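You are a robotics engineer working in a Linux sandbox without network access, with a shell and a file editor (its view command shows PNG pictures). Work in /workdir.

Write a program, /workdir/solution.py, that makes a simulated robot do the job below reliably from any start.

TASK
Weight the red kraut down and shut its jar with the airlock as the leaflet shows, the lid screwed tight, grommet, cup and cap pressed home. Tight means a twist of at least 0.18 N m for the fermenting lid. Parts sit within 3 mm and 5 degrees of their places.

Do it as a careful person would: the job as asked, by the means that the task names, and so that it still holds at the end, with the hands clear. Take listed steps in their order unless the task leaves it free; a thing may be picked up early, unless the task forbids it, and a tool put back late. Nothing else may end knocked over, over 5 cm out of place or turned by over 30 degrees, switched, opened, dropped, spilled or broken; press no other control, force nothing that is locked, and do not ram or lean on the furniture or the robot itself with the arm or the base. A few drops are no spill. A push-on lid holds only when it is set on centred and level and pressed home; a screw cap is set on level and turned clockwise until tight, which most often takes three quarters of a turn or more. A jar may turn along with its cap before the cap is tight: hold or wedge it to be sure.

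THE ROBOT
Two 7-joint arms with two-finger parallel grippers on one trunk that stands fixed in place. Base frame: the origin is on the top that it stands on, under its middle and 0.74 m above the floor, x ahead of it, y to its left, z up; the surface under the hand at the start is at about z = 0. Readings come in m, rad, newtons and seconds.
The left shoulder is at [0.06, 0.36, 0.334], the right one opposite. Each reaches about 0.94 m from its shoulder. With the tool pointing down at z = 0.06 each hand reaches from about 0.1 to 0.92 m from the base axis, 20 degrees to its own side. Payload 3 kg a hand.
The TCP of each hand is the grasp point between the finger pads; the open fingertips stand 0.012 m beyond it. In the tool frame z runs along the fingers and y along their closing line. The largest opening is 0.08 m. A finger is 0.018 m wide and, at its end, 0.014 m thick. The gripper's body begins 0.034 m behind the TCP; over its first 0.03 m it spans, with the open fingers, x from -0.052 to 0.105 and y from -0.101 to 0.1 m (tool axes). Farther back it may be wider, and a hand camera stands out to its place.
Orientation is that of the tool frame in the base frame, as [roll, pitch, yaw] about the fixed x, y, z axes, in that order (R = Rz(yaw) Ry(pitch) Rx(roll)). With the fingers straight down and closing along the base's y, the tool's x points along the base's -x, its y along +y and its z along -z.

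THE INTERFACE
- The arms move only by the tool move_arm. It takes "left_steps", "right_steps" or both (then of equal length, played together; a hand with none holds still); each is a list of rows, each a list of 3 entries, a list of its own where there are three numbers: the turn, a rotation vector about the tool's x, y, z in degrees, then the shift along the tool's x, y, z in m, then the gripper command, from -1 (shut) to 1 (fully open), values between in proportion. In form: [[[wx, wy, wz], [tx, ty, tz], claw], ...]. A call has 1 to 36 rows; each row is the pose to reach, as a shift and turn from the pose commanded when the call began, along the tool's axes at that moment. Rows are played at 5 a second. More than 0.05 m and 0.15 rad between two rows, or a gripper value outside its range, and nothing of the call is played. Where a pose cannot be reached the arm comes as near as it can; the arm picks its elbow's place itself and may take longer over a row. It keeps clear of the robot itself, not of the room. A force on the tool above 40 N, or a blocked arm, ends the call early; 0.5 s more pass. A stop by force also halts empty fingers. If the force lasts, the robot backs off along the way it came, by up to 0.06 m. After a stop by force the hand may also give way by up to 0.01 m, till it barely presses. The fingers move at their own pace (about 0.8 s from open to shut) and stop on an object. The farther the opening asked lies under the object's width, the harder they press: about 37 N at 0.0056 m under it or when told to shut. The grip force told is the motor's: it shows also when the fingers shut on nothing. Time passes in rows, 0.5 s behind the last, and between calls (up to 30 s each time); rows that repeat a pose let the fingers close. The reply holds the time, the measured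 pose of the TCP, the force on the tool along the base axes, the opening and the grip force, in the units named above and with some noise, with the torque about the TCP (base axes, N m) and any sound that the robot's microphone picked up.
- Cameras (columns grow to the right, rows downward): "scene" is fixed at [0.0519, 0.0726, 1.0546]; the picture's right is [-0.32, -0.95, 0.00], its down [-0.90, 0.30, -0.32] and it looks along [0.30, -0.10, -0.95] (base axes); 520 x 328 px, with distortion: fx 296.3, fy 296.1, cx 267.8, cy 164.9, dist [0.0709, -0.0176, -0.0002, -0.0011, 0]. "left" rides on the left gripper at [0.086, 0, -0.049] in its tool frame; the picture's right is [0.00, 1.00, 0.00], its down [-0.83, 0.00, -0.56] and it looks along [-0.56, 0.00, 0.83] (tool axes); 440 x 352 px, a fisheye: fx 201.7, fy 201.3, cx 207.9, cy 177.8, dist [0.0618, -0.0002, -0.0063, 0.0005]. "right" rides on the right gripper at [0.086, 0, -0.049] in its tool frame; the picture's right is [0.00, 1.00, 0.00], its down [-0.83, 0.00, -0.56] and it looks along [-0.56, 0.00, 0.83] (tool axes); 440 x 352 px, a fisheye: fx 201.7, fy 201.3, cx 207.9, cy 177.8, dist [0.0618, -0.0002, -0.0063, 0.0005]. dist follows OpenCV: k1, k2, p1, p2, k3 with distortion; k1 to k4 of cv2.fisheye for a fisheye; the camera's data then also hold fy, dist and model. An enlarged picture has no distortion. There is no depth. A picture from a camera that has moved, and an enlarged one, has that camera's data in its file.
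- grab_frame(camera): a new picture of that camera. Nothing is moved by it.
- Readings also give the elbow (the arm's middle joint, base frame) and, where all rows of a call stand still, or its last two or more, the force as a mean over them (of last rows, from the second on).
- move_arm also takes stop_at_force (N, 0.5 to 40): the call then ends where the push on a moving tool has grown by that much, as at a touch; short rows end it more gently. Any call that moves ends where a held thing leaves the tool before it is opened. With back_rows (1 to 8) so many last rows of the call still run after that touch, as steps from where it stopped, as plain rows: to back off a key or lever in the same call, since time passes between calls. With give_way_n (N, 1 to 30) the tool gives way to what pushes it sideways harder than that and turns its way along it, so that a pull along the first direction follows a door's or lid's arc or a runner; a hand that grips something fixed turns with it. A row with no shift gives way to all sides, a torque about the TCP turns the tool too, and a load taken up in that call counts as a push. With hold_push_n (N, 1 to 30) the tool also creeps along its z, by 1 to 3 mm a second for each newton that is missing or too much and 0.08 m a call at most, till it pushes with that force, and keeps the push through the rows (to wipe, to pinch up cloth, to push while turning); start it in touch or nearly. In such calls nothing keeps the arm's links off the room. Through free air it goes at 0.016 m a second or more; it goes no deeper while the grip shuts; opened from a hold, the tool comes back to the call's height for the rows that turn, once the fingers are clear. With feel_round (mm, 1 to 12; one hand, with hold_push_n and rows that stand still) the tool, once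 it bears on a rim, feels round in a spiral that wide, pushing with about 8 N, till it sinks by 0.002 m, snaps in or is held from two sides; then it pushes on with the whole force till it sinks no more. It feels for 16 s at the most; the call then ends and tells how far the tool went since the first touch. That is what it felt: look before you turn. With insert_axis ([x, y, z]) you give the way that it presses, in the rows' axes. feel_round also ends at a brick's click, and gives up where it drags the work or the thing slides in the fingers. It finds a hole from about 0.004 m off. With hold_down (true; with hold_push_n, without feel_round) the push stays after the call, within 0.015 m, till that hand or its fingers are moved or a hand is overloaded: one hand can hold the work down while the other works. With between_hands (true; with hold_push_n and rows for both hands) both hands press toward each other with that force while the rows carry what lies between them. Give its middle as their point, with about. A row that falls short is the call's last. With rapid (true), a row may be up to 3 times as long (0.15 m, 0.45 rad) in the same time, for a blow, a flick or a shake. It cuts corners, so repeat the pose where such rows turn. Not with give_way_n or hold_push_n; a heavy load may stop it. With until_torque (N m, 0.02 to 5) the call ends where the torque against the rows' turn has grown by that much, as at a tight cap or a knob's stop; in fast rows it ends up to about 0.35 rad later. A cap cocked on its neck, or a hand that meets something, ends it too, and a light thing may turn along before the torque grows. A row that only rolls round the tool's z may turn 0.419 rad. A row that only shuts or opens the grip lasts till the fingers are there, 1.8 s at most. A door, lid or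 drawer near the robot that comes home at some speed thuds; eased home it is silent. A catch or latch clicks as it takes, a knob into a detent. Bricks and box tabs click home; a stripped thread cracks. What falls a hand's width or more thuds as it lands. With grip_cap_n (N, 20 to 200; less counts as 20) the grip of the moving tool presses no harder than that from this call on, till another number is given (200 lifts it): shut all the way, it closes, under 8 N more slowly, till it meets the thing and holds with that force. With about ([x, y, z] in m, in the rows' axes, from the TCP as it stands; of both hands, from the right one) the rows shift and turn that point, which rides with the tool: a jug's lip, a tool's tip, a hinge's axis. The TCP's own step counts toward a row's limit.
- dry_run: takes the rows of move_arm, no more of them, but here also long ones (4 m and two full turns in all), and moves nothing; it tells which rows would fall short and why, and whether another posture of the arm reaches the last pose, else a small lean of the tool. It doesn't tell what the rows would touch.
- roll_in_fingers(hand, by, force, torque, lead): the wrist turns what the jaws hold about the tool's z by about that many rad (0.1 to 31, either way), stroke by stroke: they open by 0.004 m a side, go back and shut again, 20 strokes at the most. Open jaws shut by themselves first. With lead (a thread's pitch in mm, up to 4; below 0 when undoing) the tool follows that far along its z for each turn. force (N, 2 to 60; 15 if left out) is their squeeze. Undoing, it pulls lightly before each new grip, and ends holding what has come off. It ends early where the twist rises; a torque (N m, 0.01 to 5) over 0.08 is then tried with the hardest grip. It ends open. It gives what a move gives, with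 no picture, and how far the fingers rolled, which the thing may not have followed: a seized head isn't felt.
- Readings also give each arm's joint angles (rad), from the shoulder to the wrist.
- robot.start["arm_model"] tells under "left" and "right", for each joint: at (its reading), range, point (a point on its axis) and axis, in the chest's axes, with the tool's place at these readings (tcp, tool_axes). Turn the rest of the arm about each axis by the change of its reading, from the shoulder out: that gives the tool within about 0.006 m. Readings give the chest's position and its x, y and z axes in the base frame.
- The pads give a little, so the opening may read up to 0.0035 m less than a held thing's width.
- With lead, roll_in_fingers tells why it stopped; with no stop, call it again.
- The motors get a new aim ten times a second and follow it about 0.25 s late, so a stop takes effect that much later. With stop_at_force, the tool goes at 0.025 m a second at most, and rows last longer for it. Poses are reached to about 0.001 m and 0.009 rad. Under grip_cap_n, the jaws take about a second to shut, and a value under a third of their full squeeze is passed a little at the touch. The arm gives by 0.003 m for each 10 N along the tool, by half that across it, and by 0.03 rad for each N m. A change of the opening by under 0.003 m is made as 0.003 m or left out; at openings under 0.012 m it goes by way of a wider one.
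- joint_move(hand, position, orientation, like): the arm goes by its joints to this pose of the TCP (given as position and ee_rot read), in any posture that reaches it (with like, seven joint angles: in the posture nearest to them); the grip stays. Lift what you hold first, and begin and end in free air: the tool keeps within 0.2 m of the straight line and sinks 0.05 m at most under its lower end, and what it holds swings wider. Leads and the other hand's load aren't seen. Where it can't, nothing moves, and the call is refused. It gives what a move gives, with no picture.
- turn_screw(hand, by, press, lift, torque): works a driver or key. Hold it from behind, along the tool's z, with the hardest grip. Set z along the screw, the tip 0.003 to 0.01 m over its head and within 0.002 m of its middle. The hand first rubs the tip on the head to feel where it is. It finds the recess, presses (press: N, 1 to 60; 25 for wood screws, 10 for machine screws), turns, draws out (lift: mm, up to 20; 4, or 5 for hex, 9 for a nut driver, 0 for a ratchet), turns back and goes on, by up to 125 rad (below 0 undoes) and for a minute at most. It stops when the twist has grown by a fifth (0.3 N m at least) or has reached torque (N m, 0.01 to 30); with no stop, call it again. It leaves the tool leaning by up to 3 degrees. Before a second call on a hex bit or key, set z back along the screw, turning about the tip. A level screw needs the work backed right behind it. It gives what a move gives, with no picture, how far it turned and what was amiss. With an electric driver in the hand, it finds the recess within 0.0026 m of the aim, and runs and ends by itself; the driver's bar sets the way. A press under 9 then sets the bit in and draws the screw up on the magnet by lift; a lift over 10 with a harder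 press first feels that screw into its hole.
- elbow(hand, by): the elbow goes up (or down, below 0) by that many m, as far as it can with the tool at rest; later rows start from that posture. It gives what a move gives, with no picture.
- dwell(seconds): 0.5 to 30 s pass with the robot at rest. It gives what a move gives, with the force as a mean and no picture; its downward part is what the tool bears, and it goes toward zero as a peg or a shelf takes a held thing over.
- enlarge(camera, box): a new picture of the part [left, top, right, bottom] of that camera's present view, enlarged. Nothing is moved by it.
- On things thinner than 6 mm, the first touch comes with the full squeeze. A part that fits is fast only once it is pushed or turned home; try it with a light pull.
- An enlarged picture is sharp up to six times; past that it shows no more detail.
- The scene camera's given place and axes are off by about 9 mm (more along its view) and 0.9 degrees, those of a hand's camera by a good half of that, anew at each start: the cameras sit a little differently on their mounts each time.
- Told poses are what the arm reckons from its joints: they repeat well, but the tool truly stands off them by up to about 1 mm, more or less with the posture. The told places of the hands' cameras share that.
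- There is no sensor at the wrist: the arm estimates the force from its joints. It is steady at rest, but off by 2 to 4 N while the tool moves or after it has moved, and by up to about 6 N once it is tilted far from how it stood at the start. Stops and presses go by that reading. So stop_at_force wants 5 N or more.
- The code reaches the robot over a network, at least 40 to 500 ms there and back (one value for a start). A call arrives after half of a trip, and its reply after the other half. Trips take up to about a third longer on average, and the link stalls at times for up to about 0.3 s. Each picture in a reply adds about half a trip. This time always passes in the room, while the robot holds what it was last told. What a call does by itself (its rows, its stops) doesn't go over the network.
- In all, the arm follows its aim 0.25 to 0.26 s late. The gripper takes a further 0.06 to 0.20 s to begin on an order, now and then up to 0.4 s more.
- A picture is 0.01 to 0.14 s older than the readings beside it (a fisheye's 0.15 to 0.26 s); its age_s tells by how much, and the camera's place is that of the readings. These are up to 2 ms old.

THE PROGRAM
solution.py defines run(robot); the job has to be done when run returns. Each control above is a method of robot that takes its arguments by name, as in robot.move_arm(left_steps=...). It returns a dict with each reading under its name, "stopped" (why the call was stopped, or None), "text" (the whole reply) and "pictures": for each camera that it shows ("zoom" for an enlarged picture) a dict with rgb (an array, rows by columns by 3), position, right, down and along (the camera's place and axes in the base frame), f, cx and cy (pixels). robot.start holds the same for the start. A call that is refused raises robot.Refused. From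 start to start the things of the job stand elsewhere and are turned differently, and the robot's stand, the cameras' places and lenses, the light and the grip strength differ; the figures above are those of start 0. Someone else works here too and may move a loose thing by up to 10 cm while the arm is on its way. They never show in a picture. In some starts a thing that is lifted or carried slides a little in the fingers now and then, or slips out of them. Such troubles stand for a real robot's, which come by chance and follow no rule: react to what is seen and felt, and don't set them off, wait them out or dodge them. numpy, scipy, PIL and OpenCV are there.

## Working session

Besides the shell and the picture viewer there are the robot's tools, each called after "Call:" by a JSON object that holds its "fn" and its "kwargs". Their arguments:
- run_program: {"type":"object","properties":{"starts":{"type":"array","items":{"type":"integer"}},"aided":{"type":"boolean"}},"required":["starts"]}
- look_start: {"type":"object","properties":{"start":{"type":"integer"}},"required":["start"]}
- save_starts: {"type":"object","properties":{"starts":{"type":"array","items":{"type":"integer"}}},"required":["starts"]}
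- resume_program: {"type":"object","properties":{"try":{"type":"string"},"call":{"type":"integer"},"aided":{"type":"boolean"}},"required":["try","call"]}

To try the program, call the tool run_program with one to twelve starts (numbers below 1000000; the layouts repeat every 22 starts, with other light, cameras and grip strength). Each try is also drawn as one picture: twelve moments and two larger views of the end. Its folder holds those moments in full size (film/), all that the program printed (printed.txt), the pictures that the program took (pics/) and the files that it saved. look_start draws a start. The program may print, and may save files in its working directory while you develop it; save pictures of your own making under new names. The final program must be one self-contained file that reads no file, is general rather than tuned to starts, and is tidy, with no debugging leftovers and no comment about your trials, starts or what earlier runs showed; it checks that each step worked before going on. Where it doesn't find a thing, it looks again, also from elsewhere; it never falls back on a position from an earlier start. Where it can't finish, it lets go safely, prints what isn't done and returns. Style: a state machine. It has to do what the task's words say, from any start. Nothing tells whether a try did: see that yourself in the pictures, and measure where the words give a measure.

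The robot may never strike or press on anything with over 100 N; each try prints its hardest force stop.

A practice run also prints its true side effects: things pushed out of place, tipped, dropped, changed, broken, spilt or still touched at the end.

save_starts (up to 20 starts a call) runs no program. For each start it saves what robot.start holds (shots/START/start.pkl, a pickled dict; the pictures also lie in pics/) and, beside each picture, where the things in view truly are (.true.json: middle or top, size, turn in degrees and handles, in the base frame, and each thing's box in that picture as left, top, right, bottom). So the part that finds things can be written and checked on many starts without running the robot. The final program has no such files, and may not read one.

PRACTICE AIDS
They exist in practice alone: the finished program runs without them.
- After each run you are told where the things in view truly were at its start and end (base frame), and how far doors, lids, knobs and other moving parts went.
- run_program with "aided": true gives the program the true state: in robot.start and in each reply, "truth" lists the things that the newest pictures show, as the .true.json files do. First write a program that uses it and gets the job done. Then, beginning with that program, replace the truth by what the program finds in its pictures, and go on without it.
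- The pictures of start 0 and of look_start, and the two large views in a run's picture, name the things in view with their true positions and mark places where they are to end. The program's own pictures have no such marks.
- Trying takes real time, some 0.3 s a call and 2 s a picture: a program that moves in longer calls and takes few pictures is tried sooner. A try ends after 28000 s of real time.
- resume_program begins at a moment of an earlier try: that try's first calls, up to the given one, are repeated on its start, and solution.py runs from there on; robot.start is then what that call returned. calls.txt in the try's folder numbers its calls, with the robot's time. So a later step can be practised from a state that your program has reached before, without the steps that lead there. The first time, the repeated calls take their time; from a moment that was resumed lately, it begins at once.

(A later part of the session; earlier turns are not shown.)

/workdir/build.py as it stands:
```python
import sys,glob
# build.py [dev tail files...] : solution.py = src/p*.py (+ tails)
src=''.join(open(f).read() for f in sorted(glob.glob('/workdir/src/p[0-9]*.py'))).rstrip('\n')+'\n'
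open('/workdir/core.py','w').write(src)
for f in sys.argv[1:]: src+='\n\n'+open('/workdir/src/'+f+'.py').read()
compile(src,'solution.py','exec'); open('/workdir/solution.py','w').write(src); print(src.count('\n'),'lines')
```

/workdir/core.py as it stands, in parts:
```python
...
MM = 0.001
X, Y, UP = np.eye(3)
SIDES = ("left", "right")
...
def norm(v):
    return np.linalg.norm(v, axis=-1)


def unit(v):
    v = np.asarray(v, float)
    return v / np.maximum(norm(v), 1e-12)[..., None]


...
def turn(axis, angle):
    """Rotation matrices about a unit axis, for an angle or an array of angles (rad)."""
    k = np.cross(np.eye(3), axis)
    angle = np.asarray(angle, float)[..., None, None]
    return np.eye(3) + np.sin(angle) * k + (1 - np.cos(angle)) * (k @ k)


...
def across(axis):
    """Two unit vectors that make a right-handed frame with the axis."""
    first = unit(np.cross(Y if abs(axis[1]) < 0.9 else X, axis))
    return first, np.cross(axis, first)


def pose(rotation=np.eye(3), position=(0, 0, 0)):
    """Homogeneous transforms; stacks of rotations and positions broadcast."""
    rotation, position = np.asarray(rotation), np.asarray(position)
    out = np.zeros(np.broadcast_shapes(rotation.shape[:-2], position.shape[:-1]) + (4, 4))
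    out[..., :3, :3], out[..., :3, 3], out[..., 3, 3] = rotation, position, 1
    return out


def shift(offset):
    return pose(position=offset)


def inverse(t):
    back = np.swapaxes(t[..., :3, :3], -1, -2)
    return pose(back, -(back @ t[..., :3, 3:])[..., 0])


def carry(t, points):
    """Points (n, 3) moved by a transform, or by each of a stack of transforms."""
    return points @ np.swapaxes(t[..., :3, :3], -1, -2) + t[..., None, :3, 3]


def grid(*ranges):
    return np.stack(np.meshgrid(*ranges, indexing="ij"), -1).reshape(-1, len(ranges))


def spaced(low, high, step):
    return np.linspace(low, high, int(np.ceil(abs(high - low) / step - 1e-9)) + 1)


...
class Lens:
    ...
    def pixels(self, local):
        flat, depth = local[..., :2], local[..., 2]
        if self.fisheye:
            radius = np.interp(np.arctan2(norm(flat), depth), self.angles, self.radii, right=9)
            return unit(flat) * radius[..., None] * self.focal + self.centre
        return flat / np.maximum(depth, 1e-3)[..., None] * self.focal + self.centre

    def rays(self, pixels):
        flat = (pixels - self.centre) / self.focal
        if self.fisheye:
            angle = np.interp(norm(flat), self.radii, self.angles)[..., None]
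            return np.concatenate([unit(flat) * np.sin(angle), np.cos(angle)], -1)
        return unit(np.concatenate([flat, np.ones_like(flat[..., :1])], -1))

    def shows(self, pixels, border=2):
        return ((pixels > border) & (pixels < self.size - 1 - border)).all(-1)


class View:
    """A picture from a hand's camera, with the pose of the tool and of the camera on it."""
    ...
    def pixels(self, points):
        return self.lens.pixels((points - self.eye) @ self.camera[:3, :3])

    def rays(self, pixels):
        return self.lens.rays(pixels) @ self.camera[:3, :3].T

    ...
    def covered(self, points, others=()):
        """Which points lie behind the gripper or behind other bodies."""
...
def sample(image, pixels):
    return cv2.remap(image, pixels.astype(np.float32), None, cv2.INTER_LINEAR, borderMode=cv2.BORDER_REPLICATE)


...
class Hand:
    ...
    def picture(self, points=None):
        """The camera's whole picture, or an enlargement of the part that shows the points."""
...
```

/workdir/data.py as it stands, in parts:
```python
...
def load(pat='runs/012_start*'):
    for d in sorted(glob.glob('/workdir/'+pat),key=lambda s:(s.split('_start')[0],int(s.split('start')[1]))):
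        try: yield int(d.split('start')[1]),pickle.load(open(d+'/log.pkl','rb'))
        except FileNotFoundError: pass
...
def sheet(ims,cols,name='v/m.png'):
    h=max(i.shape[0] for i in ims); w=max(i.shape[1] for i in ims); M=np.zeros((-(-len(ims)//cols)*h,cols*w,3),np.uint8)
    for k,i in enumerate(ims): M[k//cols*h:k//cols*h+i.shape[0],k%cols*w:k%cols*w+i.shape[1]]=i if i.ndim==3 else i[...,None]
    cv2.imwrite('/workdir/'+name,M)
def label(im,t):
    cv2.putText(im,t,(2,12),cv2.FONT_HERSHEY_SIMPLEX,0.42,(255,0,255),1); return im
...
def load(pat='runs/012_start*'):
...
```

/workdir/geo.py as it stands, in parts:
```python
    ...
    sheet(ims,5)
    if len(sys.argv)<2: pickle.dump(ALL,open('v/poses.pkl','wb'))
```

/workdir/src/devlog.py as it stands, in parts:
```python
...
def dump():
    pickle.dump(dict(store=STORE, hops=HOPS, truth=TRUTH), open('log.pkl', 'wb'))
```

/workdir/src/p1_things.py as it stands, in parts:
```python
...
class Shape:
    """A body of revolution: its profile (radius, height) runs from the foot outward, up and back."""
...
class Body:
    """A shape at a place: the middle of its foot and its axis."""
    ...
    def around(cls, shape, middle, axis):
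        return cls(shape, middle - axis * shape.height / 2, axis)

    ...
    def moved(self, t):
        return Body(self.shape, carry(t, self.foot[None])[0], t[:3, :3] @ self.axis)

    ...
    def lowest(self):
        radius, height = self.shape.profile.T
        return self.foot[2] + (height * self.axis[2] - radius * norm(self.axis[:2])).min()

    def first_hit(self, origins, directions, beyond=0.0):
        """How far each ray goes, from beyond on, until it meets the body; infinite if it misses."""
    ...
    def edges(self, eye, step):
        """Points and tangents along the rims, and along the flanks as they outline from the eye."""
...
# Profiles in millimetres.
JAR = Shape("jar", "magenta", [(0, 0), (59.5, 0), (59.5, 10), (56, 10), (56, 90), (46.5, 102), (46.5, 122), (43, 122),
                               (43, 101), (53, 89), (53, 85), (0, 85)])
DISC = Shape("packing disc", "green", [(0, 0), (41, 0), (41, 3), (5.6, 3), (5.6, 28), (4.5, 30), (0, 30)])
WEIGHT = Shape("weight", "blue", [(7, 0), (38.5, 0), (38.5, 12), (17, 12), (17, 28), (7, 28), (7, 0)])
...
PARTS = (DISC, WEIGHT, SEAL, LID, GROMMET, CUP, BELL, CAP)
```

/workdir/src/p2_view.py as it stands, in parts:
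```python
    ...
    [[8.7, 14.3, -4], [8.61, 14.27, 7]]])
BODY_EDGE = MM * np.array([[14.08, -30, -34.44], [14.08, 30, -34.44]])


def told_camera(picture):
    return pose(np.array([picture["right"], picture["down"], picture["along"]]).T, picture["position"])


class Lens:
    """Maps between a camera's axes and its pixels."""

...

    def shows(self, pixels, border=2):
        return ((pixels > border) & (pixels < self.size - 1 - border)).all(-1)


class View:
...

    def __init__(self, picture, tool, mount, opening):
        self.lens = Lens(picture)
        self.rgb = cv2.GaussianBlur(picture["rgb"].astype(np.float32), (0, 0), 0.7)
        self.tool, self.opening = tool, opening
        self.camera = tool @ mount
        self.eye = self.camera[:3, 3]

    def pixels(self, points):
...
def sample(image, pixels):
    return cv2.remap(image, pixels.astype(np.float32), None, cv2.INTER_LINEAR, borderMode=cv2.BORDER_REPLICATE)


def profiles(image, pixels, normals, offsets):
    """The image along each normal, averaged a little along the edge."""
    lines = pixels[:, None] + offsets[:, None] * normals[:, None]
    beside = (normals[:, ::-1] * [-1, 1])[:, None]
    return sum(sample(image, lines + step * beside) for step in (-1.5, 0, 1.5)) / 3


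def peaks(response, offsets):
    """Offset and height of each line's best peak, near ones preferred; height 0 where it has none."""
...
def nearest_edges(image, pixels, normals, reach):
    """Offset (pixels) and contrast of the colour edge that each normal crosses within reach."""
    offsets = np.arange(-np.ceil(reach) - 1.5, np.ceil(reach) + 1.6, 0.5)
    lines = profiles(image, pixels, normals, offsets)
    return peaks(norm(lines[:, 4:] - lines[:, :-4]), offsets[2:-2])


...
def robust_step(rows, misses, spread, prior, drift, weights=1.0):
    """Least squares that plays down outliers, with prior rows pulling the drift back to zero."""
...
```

View /workdir/v/m.png

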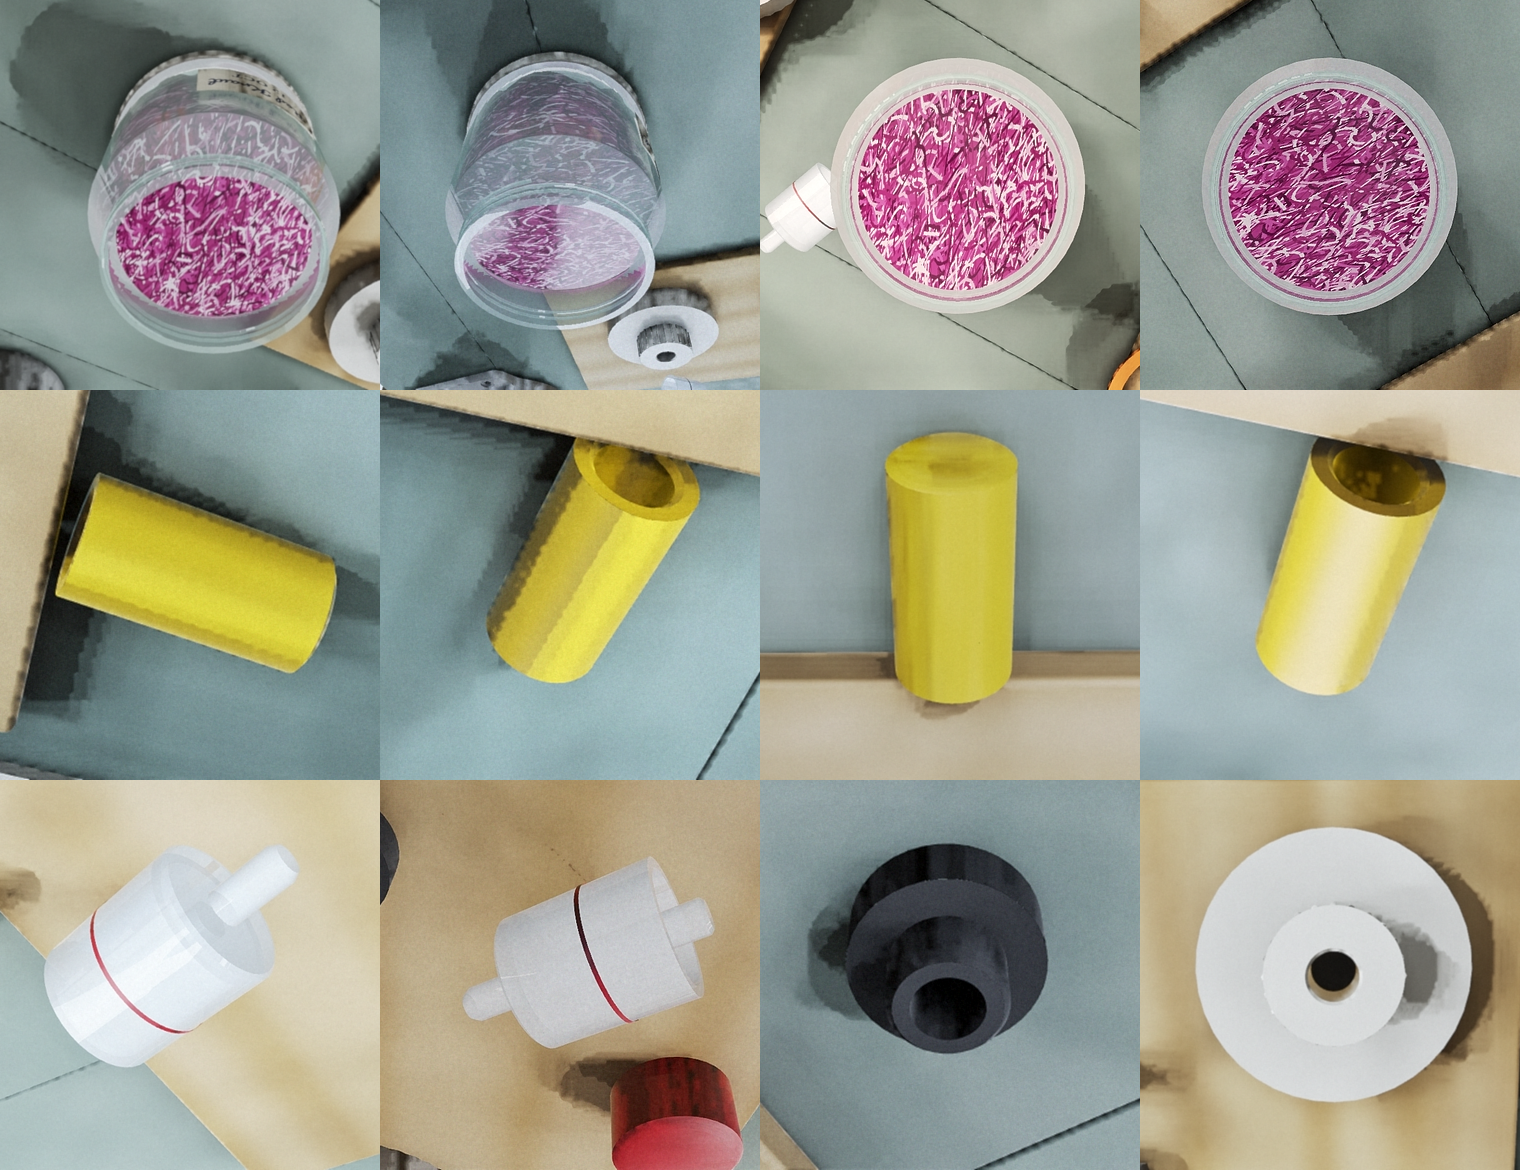

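```bash
cd /workdir && python3 - <<'EOF'
s=open('src/p1_things.py').read()
i=s.index('JAR = Shape'); j=s.index('PARTS =')
s=s[:i]+'''JAR = Shape("jar", "magenta", [(0, 0), (59.2, 0), (59.2, 10), (57, 10), (57, 91.5), (46.7, 102), (46.7, 122),
                               (42.8, 122), (42.8, 102), (53, 89), (53, 85), (0, 85)])
DISC = Shape("packing disc", "green", [(0, 0), (40.9, 0), (40.9, 3.4), (6, 3.4), (6, 28.2), (4.5, 30), (0, 30)])
WEIGHT = Shape("weight", "blue", [(6.9, 0), (38.4, 0), (38.4, 12), (17, 12), (17, 28), (6.9, 28), (6.9, 0)])
SEAL = Shape("seal", "orange", [(39, 0), (42, 0), (42, 8), (46.9, 8), (46.9, 10.5), (39, 10.5), (39, 0)])
LID = Shape("lid", "white", [(49, 0), (51.8, 0), (51.8, 20), (24, 20), (24, 40), (8.6, 40), (8.6, 17), (49, 17),
                             (49, 0)])
GROMMET = Shape("grommet", "black", [(5.3, 0), (7.7, 0), (7.7, 10), (14, 10), (14, 20), (6, 20), (5.3, 0)])
CUP = Shape("cup", "white", [(0, 0), (4.6, 0), (4.6, 19), (17.5, 19), (17.5, 58.4), (16, 58.4), (16, 22), (4.6, 22),
                             (4.6, 66), (0, 66)])
BELL = Shape("bell", "yellow", [(6.8, 0), (9.5, 0), (9.5, 37.5), (0, 37.5), (0, 35), (6.8, 35), (6.8, 0)])
CAP = Shape("cap", "red", [(18, 0), (20.9, 0), (20.9, 24), (0, 24), (0, 22), (18, 22), (18, 0)])
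'''+s[j:]
open('src/p1_things.py','w').write(s)
EOF
python3 build.py && cat > /tmp/t_col.py <<'EOF'
import sys; sys.path.insert(0,'/workdir')
from data import *
PO=pickle.load(open('v/poses.pkl','rb')); SH={s.name:s for s in (JAR,)+PARTS}
S={}
for k,L in load():
    B={n:Body(SH[n],f,a) for n in PO for kk,f,a in PO[n] if kk==k}; W={}
    for h in SIDES:
        v=View(*[s for s in L['store'] if s[0]=='survey' and s[1]==h][0][2])
        white=np.median(sample(v.rgb,v.pixels(carry(v.tool,MM*grid([20,24],spaced(-25,25,5),[-37])))[None])[0],0)
        P=grid(spaced(0.1,0.45,0.01),spaced(-0.6,0.6,0.01),[0]); u=v.pixels(P); c=sample(v.rgb,u[v.lens.shows(u)][None])[0]; tab=np.median(c,0)
        W[h]=(white,tab); print(k,h[0],white.round(),tab.round(),(tab/white*white.mean()/tab.mean()).round(2),round(tab.mean()/white.mean(),2),end=' | ' if h=='left' else '\n')
    for s in L['store']:
        v=View(*s[2]); white,tab=W[s[1]]; rgb=v.rgb/white*white.mean()/tab.mean()
        u=grid(np.arange(5,435,3.),np.arange(5,v.rgb.shape[0]-5,3.)); r=v.rays(u); c=sample(rgb,u[None])[0]
        P=v.eye+r*(v.eye[2]/np.maximum(-r[:,2],0.01))[:,None]; free=(P[:,0]>0.14)&(P[:,0]<0.46)&(abs(P[:,1])<0.42)&~v.covered(P); bg=free.copy()
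        for n,b in B.items():
            if s[0] not in ('survey',n) and norm(b.middle-v.eye)>0.4: continue
            m=np.isfinite(b.first_hit(v.eye[None],r)).reshape(len(np.arange(5,435,3.)),-1).astype(np.uint8)
            bg&=cv2.dilate(m,np.ones((3,3)))[...].ravel()==0
            if s[0]==n: S.setdefault(n,[]).append(c[cv2.erode(m,np.ones((3,3))).ravel()>0][::3])
        if len(B)==9: S.setdefault('bg',[]).append(c[bg][::2])
pickle.dump({n:np.vstack(x) for n,x in S.items()},open('v/col.pkl','wb'))
im=np.zeros((600,1500,3),np.uint8); rng=np.random.default_rng(0)
cols={'bg':(90,90,90),'jar':(255,0,255),'packing disc':(0,200,0),'weight':(255,100,0),'seal':(0,140,255),'lid':(255,255,255),'grommet':(160,0,90),'cup':(255,255,0),'bell':(0,255,255),'cap':(0,0,255)}
for n,col in cols.items():
    c=np.vstack(S[n]); c=c[rng.integers(len(c),size=40000 if n=='bg' else 2500 if n!='jar' else 600)]; hsv=cv2.cvtColor(c[None].astype(np.float32),cv2.COLOR_RGB2HSV)[0]
    for h,s_,v in hsv:
        im[int(599-s_*599),int(((h+60)%360)*2.5)]=col; im[int(599-s_*599),int(900+min(v,2.49)*240)]=col
for h in range(-60,300,30): cv2.putText(im,str(h),(int((h+60)*2.5),10),0,0.4,(255,255,255))
for v in np.arange(0,2.5,0.25): cv2.putText(im,str(v),(int(900+v*240),10),0,0.4,(255,255,255))
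for s_ in np.arange(0.1,1,0.1): cv2.putText(im,'%.1f'%s_,(870,int(599-s_*599)),0,0.4,(255,255,255))
cv2.imwrite('v/m.png',im)
EOF
python3 /tmp/t_col.py
```

```text
740 lines
1 l [84. 71. 55.] [108. 117. 105.] [0.82 1.05 1.22] 1.57 | 1 r [215. 217. 216.] [159. 163. 147.] [1.02 1.04 0.94] 0.72
2 l [198. 201. 202.] [158. 162. 148.] [1.02 1.04 0.94] 0.78 | 2 r [207. 211. 211.] [163. 169. 158.] [1.01 1.03 0.96] 0.78
3 l [213. 213. 216.] [134. 145. 139.] [0.97 1.04 0.99] 0.65 | 3 r [229. 223. 227.] [172. 170. 164.] [1.01 1.02 0.97] 0.75
4 l [169. 174. 176.] [124. 134. 124.] [0.99 1.05 0.96] 0.74 | 4 r [208. 205. 201.] [145. 142. 128.] [1.03 1.03 0.95] 0.68
5 l [177. 182. 182.] [121. 126. 116.] [1.01 1.04 0.95] 0.67 | 5 r [151. 141. 125.] [144. 155. 150.] [0.89 1.02 1.12] 1.08
6 l [176. 177. 177.] [123. 137. 126.] [0.96 1.06 0.98] 0.73 | 6 r [224. 226. 236.] [165. 170. 162.] [1.02 1.04 0.95] 0.72
9 l [228. 223. 217.] [160. 159. 136.] [1.03 1.05 0.92] 0.68 | 9 r [229. 221. 213.] [189. 178. 153.] [1.05 1.03 0.92] 0.78
11 l [175. 180. 183.] [118. 128. 121.] [0.99 1.04 0.97] 0.68 | 11 r [207. 208. 206.] [154. 157. 144.] [1.02 1.03 0.96] 0.73
14 l [184. 172. 161.] [128. 130. 107.] [0.99 1.07 0.94] 0.71 | 14 r [184. 192. 194.] [138. 144. 130.] [1.04 1.03 0.93] 0.72
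17 l [89. 75. 60.] [141. 147. 135.] [0.84 1.04 1.19] 1.89 | 17 r [180. 181. 185.] [137. 143. 137.] [0.99 1.04 0.97] 0.76
```

View /workdir/v/m.png

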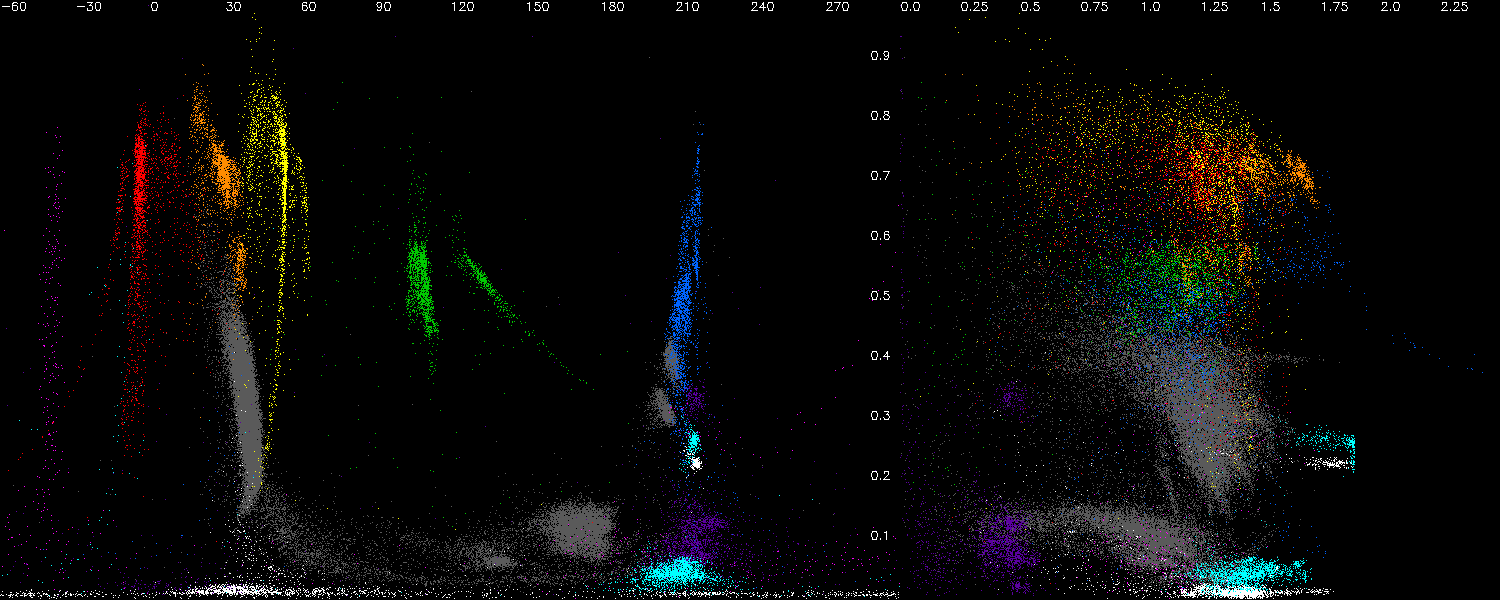

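```bash
cd /workdir && python3 - <<'EOF'
s=open('src/p2_view.py').read()
s=s.replace('''BODY_EDGE = MM * np.array([[14.08, -30, -34.44], [14.08, 30, -34.44]])
''','''BODY_EDGE = MM * np.array([[14.08, -30, -34.44], [14.08, 30, -34.44]])
FINGER_WHITE = MM * np.array([[9.6, 16, -14], [9.8, 18, -17], [10, 19.5, -21], [10.2, 21, -26]])
HUES = {"red": (-6, 19, 0.42), "orange": (25, 13, 0.55), "yellow": (50, 14, 0.45), "green": (108, 30, 0.28),
        "blue": (211, 20, 0.25), "magenta": (-43, 18, 0.25)}      # hue, its range each way, least saturation


def ramp(x, zero, one):
    return np.clip((x - zero) / (one - zero), 0, 1)
''')
s=s.replace('''    def __init__(self, picture, tool, mount, opening):
        self.lens = Lens(picture)
        self.rgb = cv2.GaussianBlur(picture["rgb"].astype(np.float32), (0, 0), 0.7)
        self.tool, self.opening = tool, opening
        self.camera = tool @ mount
        self.eye = self.camera[:3, 3]
''','''    def __init__(self, picture, tool, mount, opening, gain=1.0):
        self.lens = Lens(picture)
        self.rgb = cv2.GaussianBlur((picture["rgb"] * gain).astype(np.float32), (0, 0), 0.7)
        self.tool, self.opening = tool, opening
        self.camera = tool @ mount
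        self.eye = self.camera[:3, 3]
        self.maps = {}

    def balance(self):
        """Gains that make the white fingers grey and bring the table's brightness to 128."""
        links = np.vstack([(FINGER_WHITE + Y * self.opening / 2) * [1, side, 1] for side in (1, -1)])
        white = np.median(self.at(self.rgb, carry(self.tool, links)), 0)
        table = grid(spaced(0.1, 0.45, 0.01), spaced(-0.6, 0.6, 0.01), [0])
        table = self.at(self.rgb, table[self.sees(table)])
        return white.mean() / white * 128 / np.median(table, 0).mean()

    def likeness(self, colour):
        """For each pixel, from 0 to 1, how well it passes for the colour."""
        if colour not in self.maps:
            hue, saturation, value = np.moveaxis(cv2.cvtColor(self.rgb, cv2.COLOR_RGB2HSV), -1, 0)
            red, green, blue = np.moveaxis(self.rgb, -1, 0) / np.maximum(value, 1)
            if colour == "white":
                like = ramp(value, 115, 145) * ramp(green - red, 0.08, 0.045) * ramp(red - blue, 0.16, 0.08)
            elif colour == "black":
                like = ramp(value, 85, 62) * ramp(green - blue, 0.06, 0) * ramp(saturation, 0.42, 0.27)
            else:
                middle, width, least = HUES[colour]
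                like = (ramp(abs((hue - middle + 180) % 360 - 180), width + 3, width - 3)
                        * ramp(saturation, least - 0.07, least + 0.07) * ramp(value, 20, 40))
            self.maps[colour] = like.astype(np.float32)
        return self.maps[colour]

    def at(self, image, points):
        return sample(image, self.pixels(points)[:, None])[:, 0]

    def sees(self, points, others=()):
        return self.lens.shows(self.pixels(points)) & ~self.covered(points, others)
''')
s=s.replace('''    return cv2.remap(image, pixels.astype(np.float32), None, cv2.INTER_LINEAR, borderMode=cv2.BORDER_REPLICATE)''','''    """The image at an array (rows, columns, 2) of pixels."""
    return np.concatenate([cv2.remap(image, part, None, cv2.INTER_LINEAR, borderMode=cv2.BORDER_REPLICATE)
                           for part in np.array_split(pixels.astype(np.float32), len(pixels) // 30000 + 1)])''')
s=s.replace('''        return self.angles * np.polyval''','XX')
s=s.replace('''    def shows(self, pixels, border=2):
        return ((pixels > border) & (pixels < self.size - 1 - border)).all(-1)''','''    def shows(self, pixels, border=2):
        inside = ((pixels > border) & (pixels < self.size - 1 - border)).all(-1)
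        return inside & (norm((pixels - self.centre) / self.focal) < (1.08 if self.fisheye else 9))''')
open('src/p2_view.py','w').write(s)
EOF
cat > src/p2b_find.py <<'EOF'
# ---------------------------------------------------------------- finding and measuring

def stiffness(shift_spread, turn_degrees, axes=np.eye(3)):
    """Prior rows for a fit: how far a body may shift along, and turn about, the given axes."""
    spreads = np.r_[np.broadcast_to(shift_spread, 3), np.radians(np.broadcast_to(turn_degrees, 3))]
    return np.kron(np.eye(2), axes.T) / spreads[:, None]


LOOSE = stiffness([0.03, 0.03, 0.005], 12)
STANDING = stiffness([0.01, 0.01, 0.0007], 0.3)


def seen_edges(body, view, others):
    """The body's edge points that the view shows, with their pixels, normals and slopes."""
    points, tangents = body.edges(view.eye, max(6 / view.scale(body.middle), 0.001))
    keep = np.isinf(body.first_hit(points, unit(view.eye - points), 0.0005)) & view.sees(points, others)
    return (points[keep], *view.normals(points[keep], tangents[keep]))


def outline_misses(body, view, pixels, normals, reach):
    """For edge points on the body's outline, the offset to where its colour ends, and how clearly."""
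    inside = [np.isfinite(body.first_hit(view.eye[None], view.rays(pixels + side * normals))) for side in (-1, 1)]
    offsets = np.linspace(-1.5, 1.5, 37) * max(reach, 4)
    sums = np.cumsum(profiles(view.likeness(body.shape.colour), pixels, normals, offsets), 1)
    drop = (2 * sums[:, 5:-5] - sums[:, :-10] - sums[:, 10:]) / 5 * (1.0 * inside[0] - inside[1])[:, None]
    return peaks(np.maximum(drop, 0), (offsets[5:-5] + offsets[6:-4]) / 2)


def fit(body, views, prior, reaches, others=()):
    """The body moved onto its edges in the views: by colour while the reach is long, then by contrast."""
    start = body
    for reach in MM * np.array(reaches):
        rows, misses, weights = [np.zeros((0, 6))], [[]], [[]]
        for view in views:
            points, pixels, normals, slope = seen_edges(body, view, others)
            scale = view.scale(body.middle)
            if len(points) < 8:
                continue
            if reach > 0.0026:
                miss, strength = outline_misses(body, view, pixels, normals, reach * scale)
                weight = ramp(strength, 0.15, 0.5)
            else:
                miss, strength = nearest_edges(view.rgb, pixels, normals, max(reach * scale, 1.5))
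                weight = ramp(strength, 3, 20)
            rows.append(np.c_[slope, np.cross(points - body.middle, slope)] / scale)
            misses.append(miss / scale)
            weights.append(weight * 30 / max(len(points), 60))
        drift = np.r_[body.middle - start.middle, np.cross(start.axis, body.axis)]
        step = robust_step(np.vstack(rows), np.concatenate(misses), reach / 3, prior, drift, np.concatenate(weights))[0]
        body = Body.around(body.shape, body.middle + step[:3], Rotation.from_rotvec(step[3:]).apply(body.axis))
    return body


FAR, NEAR, FINE = (14, 10, 7, 4, 3), (5, 3), (2, 1.4, 1, 0.7, 0.6)


def evidence(body, views, others=()):
    """Length of the body's edges that the views confirm, and of all that they ought to show."""
    found = total = 1e-6
    for view in views:
        _, pixels, normals, _ = seen_edges(body, view, others)
        scale = view.scale(body.middle)
        if len(pixels):
            slack = max(0.0005 * scale, 1)
            miss, strength = nearest_edges(view.rgb, pixels, normals, 2.5 * slack)
            found += (ramp(strength, 3, 12) * ramp(abs(miss), 1.5 * slack, 0.7 * slack)).sum() * max(6 / scale, 0.001)
            total += len(pixels) * max(6 / scale, 0.001)
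    return found, total


def overlap(body, views, others=()):
    """How well the body's silhouette and the patch of its colour cover each other, from 0 to 1."""
    both = either = 1e-6
    for view in views:
        sight = body.middle - view.eye
        fan = grid(*[np.linspace(-1.15, 1.15, 36) * body.shape.reach] * 2) @ np.array(across(unit(sight)))
        rays = unit(sight + fan[norm(fan) < 1.15 * body.shape.reach])
        depth = body.first_hit(view.eye[None], rays)
        points = view.eye + rays * np.where(np.isfinite(depth), depth, norm(sight) + 0.1)[:, None]
        like, on, seen = view.at(view.likeness(body.shape.colour), points), np.isfinite(depth), view.sees(points, others)
        both, either = both + (like * on)[seen].sum(), either + np.maximum(like, on)[seen].sum()
    return both / either * (either > 20)


def confirmed(body, views, others=()):
    found, total = evidence(body, views, others)
    return found / total > 0.45 and total > 0.02 and overlap(body, views, others) > 0.25


def sightings(shape, views, centre, span, height, others=()):
    """Places on a level, the likeliest first, where the views show a patch of the shape's colour and size."""
    step = 0.003
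    xs, ys = (np.arange(middle - half, middle + half, step) for middle, half in zip(centre, np.broadcast_to(span, 2)))
    points = grid(xs, ys, [height])
    seen = np.array([view.sees(points, others) for view in views])
    like = np.array([view.at(view.likeness(shape.colour), points) for view in views])
    inner, outer = {JAR: (0, 0.04), SEAL: (0.038, 0.048)}.get(shape, (0, shape.radius))
    beyond = outer + 0.006 if shape in (JAR, SEAL) else shape.reach + 0.004
    radius = norm(grid(*[np.arange(-30, 31) * step] * 2)).reshape(61, 61)
    kernel = 0
    for sign, ring in ((1, (radius >= inner) & (radius < outer)), (-1, abs(radius - beyond - 0.005) < 0.005),
                       (-0.5, radius < inner - 0.008)):
        kernel = kernel + sign * ring / max(ring.sum(), 1)
    mean = ((like * seen).sum(0) / np.maximum(seen.sum(0), 1)).reshape(len(xs), len(ys))
    score = cv2.filter2D(mean, -1, kernel, borderType=cv2.BORDER_CONSTANT).ravel()
    places = []
    while len(places) < 4 and score.max() > 0.12:
        places.append(points[score.argmax()])
        score[norm(points - places[-1]) < max(shape.reach, 0.025)] = 0
    return places


def identify(shape, views, place, others=()):
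    """How a loose part lies near a place: the best fit, and by what length of edge it beats its reverse."""
    sideways = turn(UP, np.radians(np.arange(0, 360, 30))) @ X
    guesses = []
    for axis in [UP, -UP, *(sideways if shape.height > shape.radius else ())]:
        body = Body.around(shape, place, axis)
        body = body.moved(shift(UP * (0.007 - body.lowest())))
        guesses.append(fit(body, views, LOOSE, FAR, others))
    guesses.sort(key=lambda body: -overlap(body, views, others))
    scored = []
    for guess in guesses[:3]:
        for axis in (guess.axis, -guess.axis):
            body = fit(Body.around(shape, guess.middle, axis), views, LOOSE, NEAR + FINE, others)
            found, total = evidence(body, views, others)
            scored.append((found - 0.4 * total, overlap(body, views, others), body))
    weight = 2 * np.pi * shape.radius * len(views)
    scored.sort(key=lambda entry: -entry[0] - weight * entry[1])
    totals = [edges + weight * cover for edges, cover, body in scored]
    rivals = [total for total, entry in zip(totals, scored) if entry[2].axis @ scored[0][2].axis < 0.5]
    return scored[0][2], totals[0] - max(rivals, default=0)


class Leaflet:
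    """The leaflet, a wedge that leans away from the robot: the middle of its front edge, and its turn."""

    HALF_WIDTH, DEPTH, HEIGHT, SETBACK = 0.21, 0.193, 0.265, 0.15

    def __init__(self, x, y, yaw):
        self.frame = pose(turn(UP, yaw), [x, y, 0])

    @classmethod
    def find(cls, views):
        """The pose at which the face is white inside its lower edge and its sides, and not outside."""
        up_face = unit([cls.SETBACK, 0, cls.HEIGHT])
        along, rising = spaced(-0.19, 0.19, 0.02)[:, None] * Y, spaced(0.02, 0.14, 0.02)[:, None] * up_face
        rim = np.vstack([along, rising + Y * cls.HALF_WIDTH, rising - Y * cls.HALF_WIDTH])
        inward = np.repeat([up_face, -Y, Y], [len(along), len(rising), len(rising)], 0)
        best = np.array([0.48, 0, 0])
        for span, step in (([0.14, 0.3, 0.12], [0.01, 0.02, 0.06]), ([0.012, 0.024, 0.06], [0.003, 0.004, 0.015])):
            trials = best + grid(*(spaced(-half, half, size) for half, size in zip(span, step)))
            frames = pose(turn(UP, trials[:, 2]), trials * [1, 1, 0])
            score = 0
            for view, sign in itertools.product(views, (1, -1)):
                points = carry(frames, rim + sign * inward * 1.5 * step[0]).reshape(-1, 3)
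                white = (view.at(view.likeness("paper"), points) - 0.5) * view.sees(points)
                score = score + sign * white.reshape(len(trials), -1).mean(1)
            best = trials[score.argmax()]
        return cls(*best) if score.max() > 0.1 * len(views) else None

    def first_hit(self, origins, directions):
        normal = self.frame[:3, :3] @ unit([-self.HEIGHT, 0, self.SETBACK])
        t = (self.frame[:3, 3] - origins) @ normal / (directions @ normal + 1e-9)
        _, y, z = carry(inverse(self.frame), origins + directions * t[:, None]).T
        return np.where((t > 0) & (abs(y) < self.HALF_WIDTH + 0.005) & (z > 0) & (z < self.HEIGHT), t, np.inf)

    def points(self):
        front = grid([0], spaced(-self.HALF_WIDTH, self.HALF_WIDTH, 0.012), spaced(0, self.HEIGHT, 0.012))
        back = front + np.outer(self.DEPTH - (self.DEPTH - self.SETBACK) * front[:, 2] / self.HEIGHT, X)
        front = front + np.outer(self.SETBACK * front[:, 2] / self.HEIGHT, X)
        return carry(self.frame, np.vstack([front, back, (front + back) / 2]))


EOF
python3 - <<'EOF'
s=open('/workdir/src/p2_view.py').read()
s=s.replace('''            if colour == "white":
                like = ramp(value, 115, 145) * ramp(green - red, 0.08, 0.045) * ramp(red - blue, 0.16, 0.08)
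''','''            if colour in ("white", "paper"):
                like = ramp(green - red, 0.08, 0.045) * ramp(red - blue, 0.16, 0.08)
                like = like * (ramp(value, 115, 145) if colour == "white" else ramp(value, 70, 95))
''')
open('/workdir/src/p2_view.py','w').write(s)
EOF
mv src/p2_view.py src/p2a_view.py; python3 build.py; python3 - <<'EOF'
import sys; sys.path.insert(0,'/workdir')
import pickle,numpy as np
from data import *
ba=open('src/old/ba.py').read(); print(ba[:600])
ims=[]
for k,L in load():
    if k not in (1,5,9,14): continue
    sv=[s for s in L['store'] if s[0]=='survey']
    G={h:View(*[s for s in sv if s[1]==h][0][2]).balance() for h in SIDES}; print(k,G)
    for i in (1,4):
        v=View(*sv[i][2],G[sv[i][1]]); im=np.zeros(v.rgb.shape,np.float32)
        for c,col in dict(paper=(90,90,90),white=(165,165,165),black=(200,0,100),red=(0,0,255),orange=(0,140,255),yellow=(0,255,255),green=(0,200,0),blue=(255,100,0),magenta=(255,0,255)).items(): im+=v.likeness(c)[...,None]*col
        ims.append(label(cv2.resize(np.clip(im,0,255).astype(np.uint8),None,fx=0.85,fy=0.85,interpolation=cv2.INTER_AREA),str(k)))
sheet(ims,4)
EOF
```

```text
956 lines
import pickle,numpy as np,cv2,glob,sys
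from scipy.spatial.transform import Rotation as Rot
from scipy.optimize import least_squares
np.set_printoptions(precision=2,suppress=True,linewidth=160)
def cam(pic,x):
    A=np.array([pic['right'],pic['down'],pic['along']]).T
    u,_,vt=np.linalg.svd(A); A=u@vt
    return pic['position']+A@x[:3], A@Rot.from_rotvec(x[3:6]).as_matrix()
sift=cv2.SIFT_create(1500)
res={}
for d in sorted(glob.glob('runs/008_start*')):
    log=pickle.load(open(d+'/log.pkl','rb'))
    for h in ('left','right'):
        pics=[r['pictures']['zoom'] for t,r in log if t=='leaf_'+h
1 {'left': array([1.19, 1.16, 1.14], dtype=float32), 'right': array([0.81, 0.79, 0.78], dtype=float32)}
5 {'left': array([1.08, 1.06, 1.02], dtype=float32), 'right': array([0.87, 0.84, 0.8 ], dtype=float32)}
9 {'left': array([0.84, 0.84, 0.85], dtype=float32), 'right': array([0.7 , 0.73, 0.75], dtype=float32)}
14 {'left': array([1.  , 1.05, 1.11], dtype=float32), 'right': array([0.94, 0.9 , 0.88], dtype=float32)}
```

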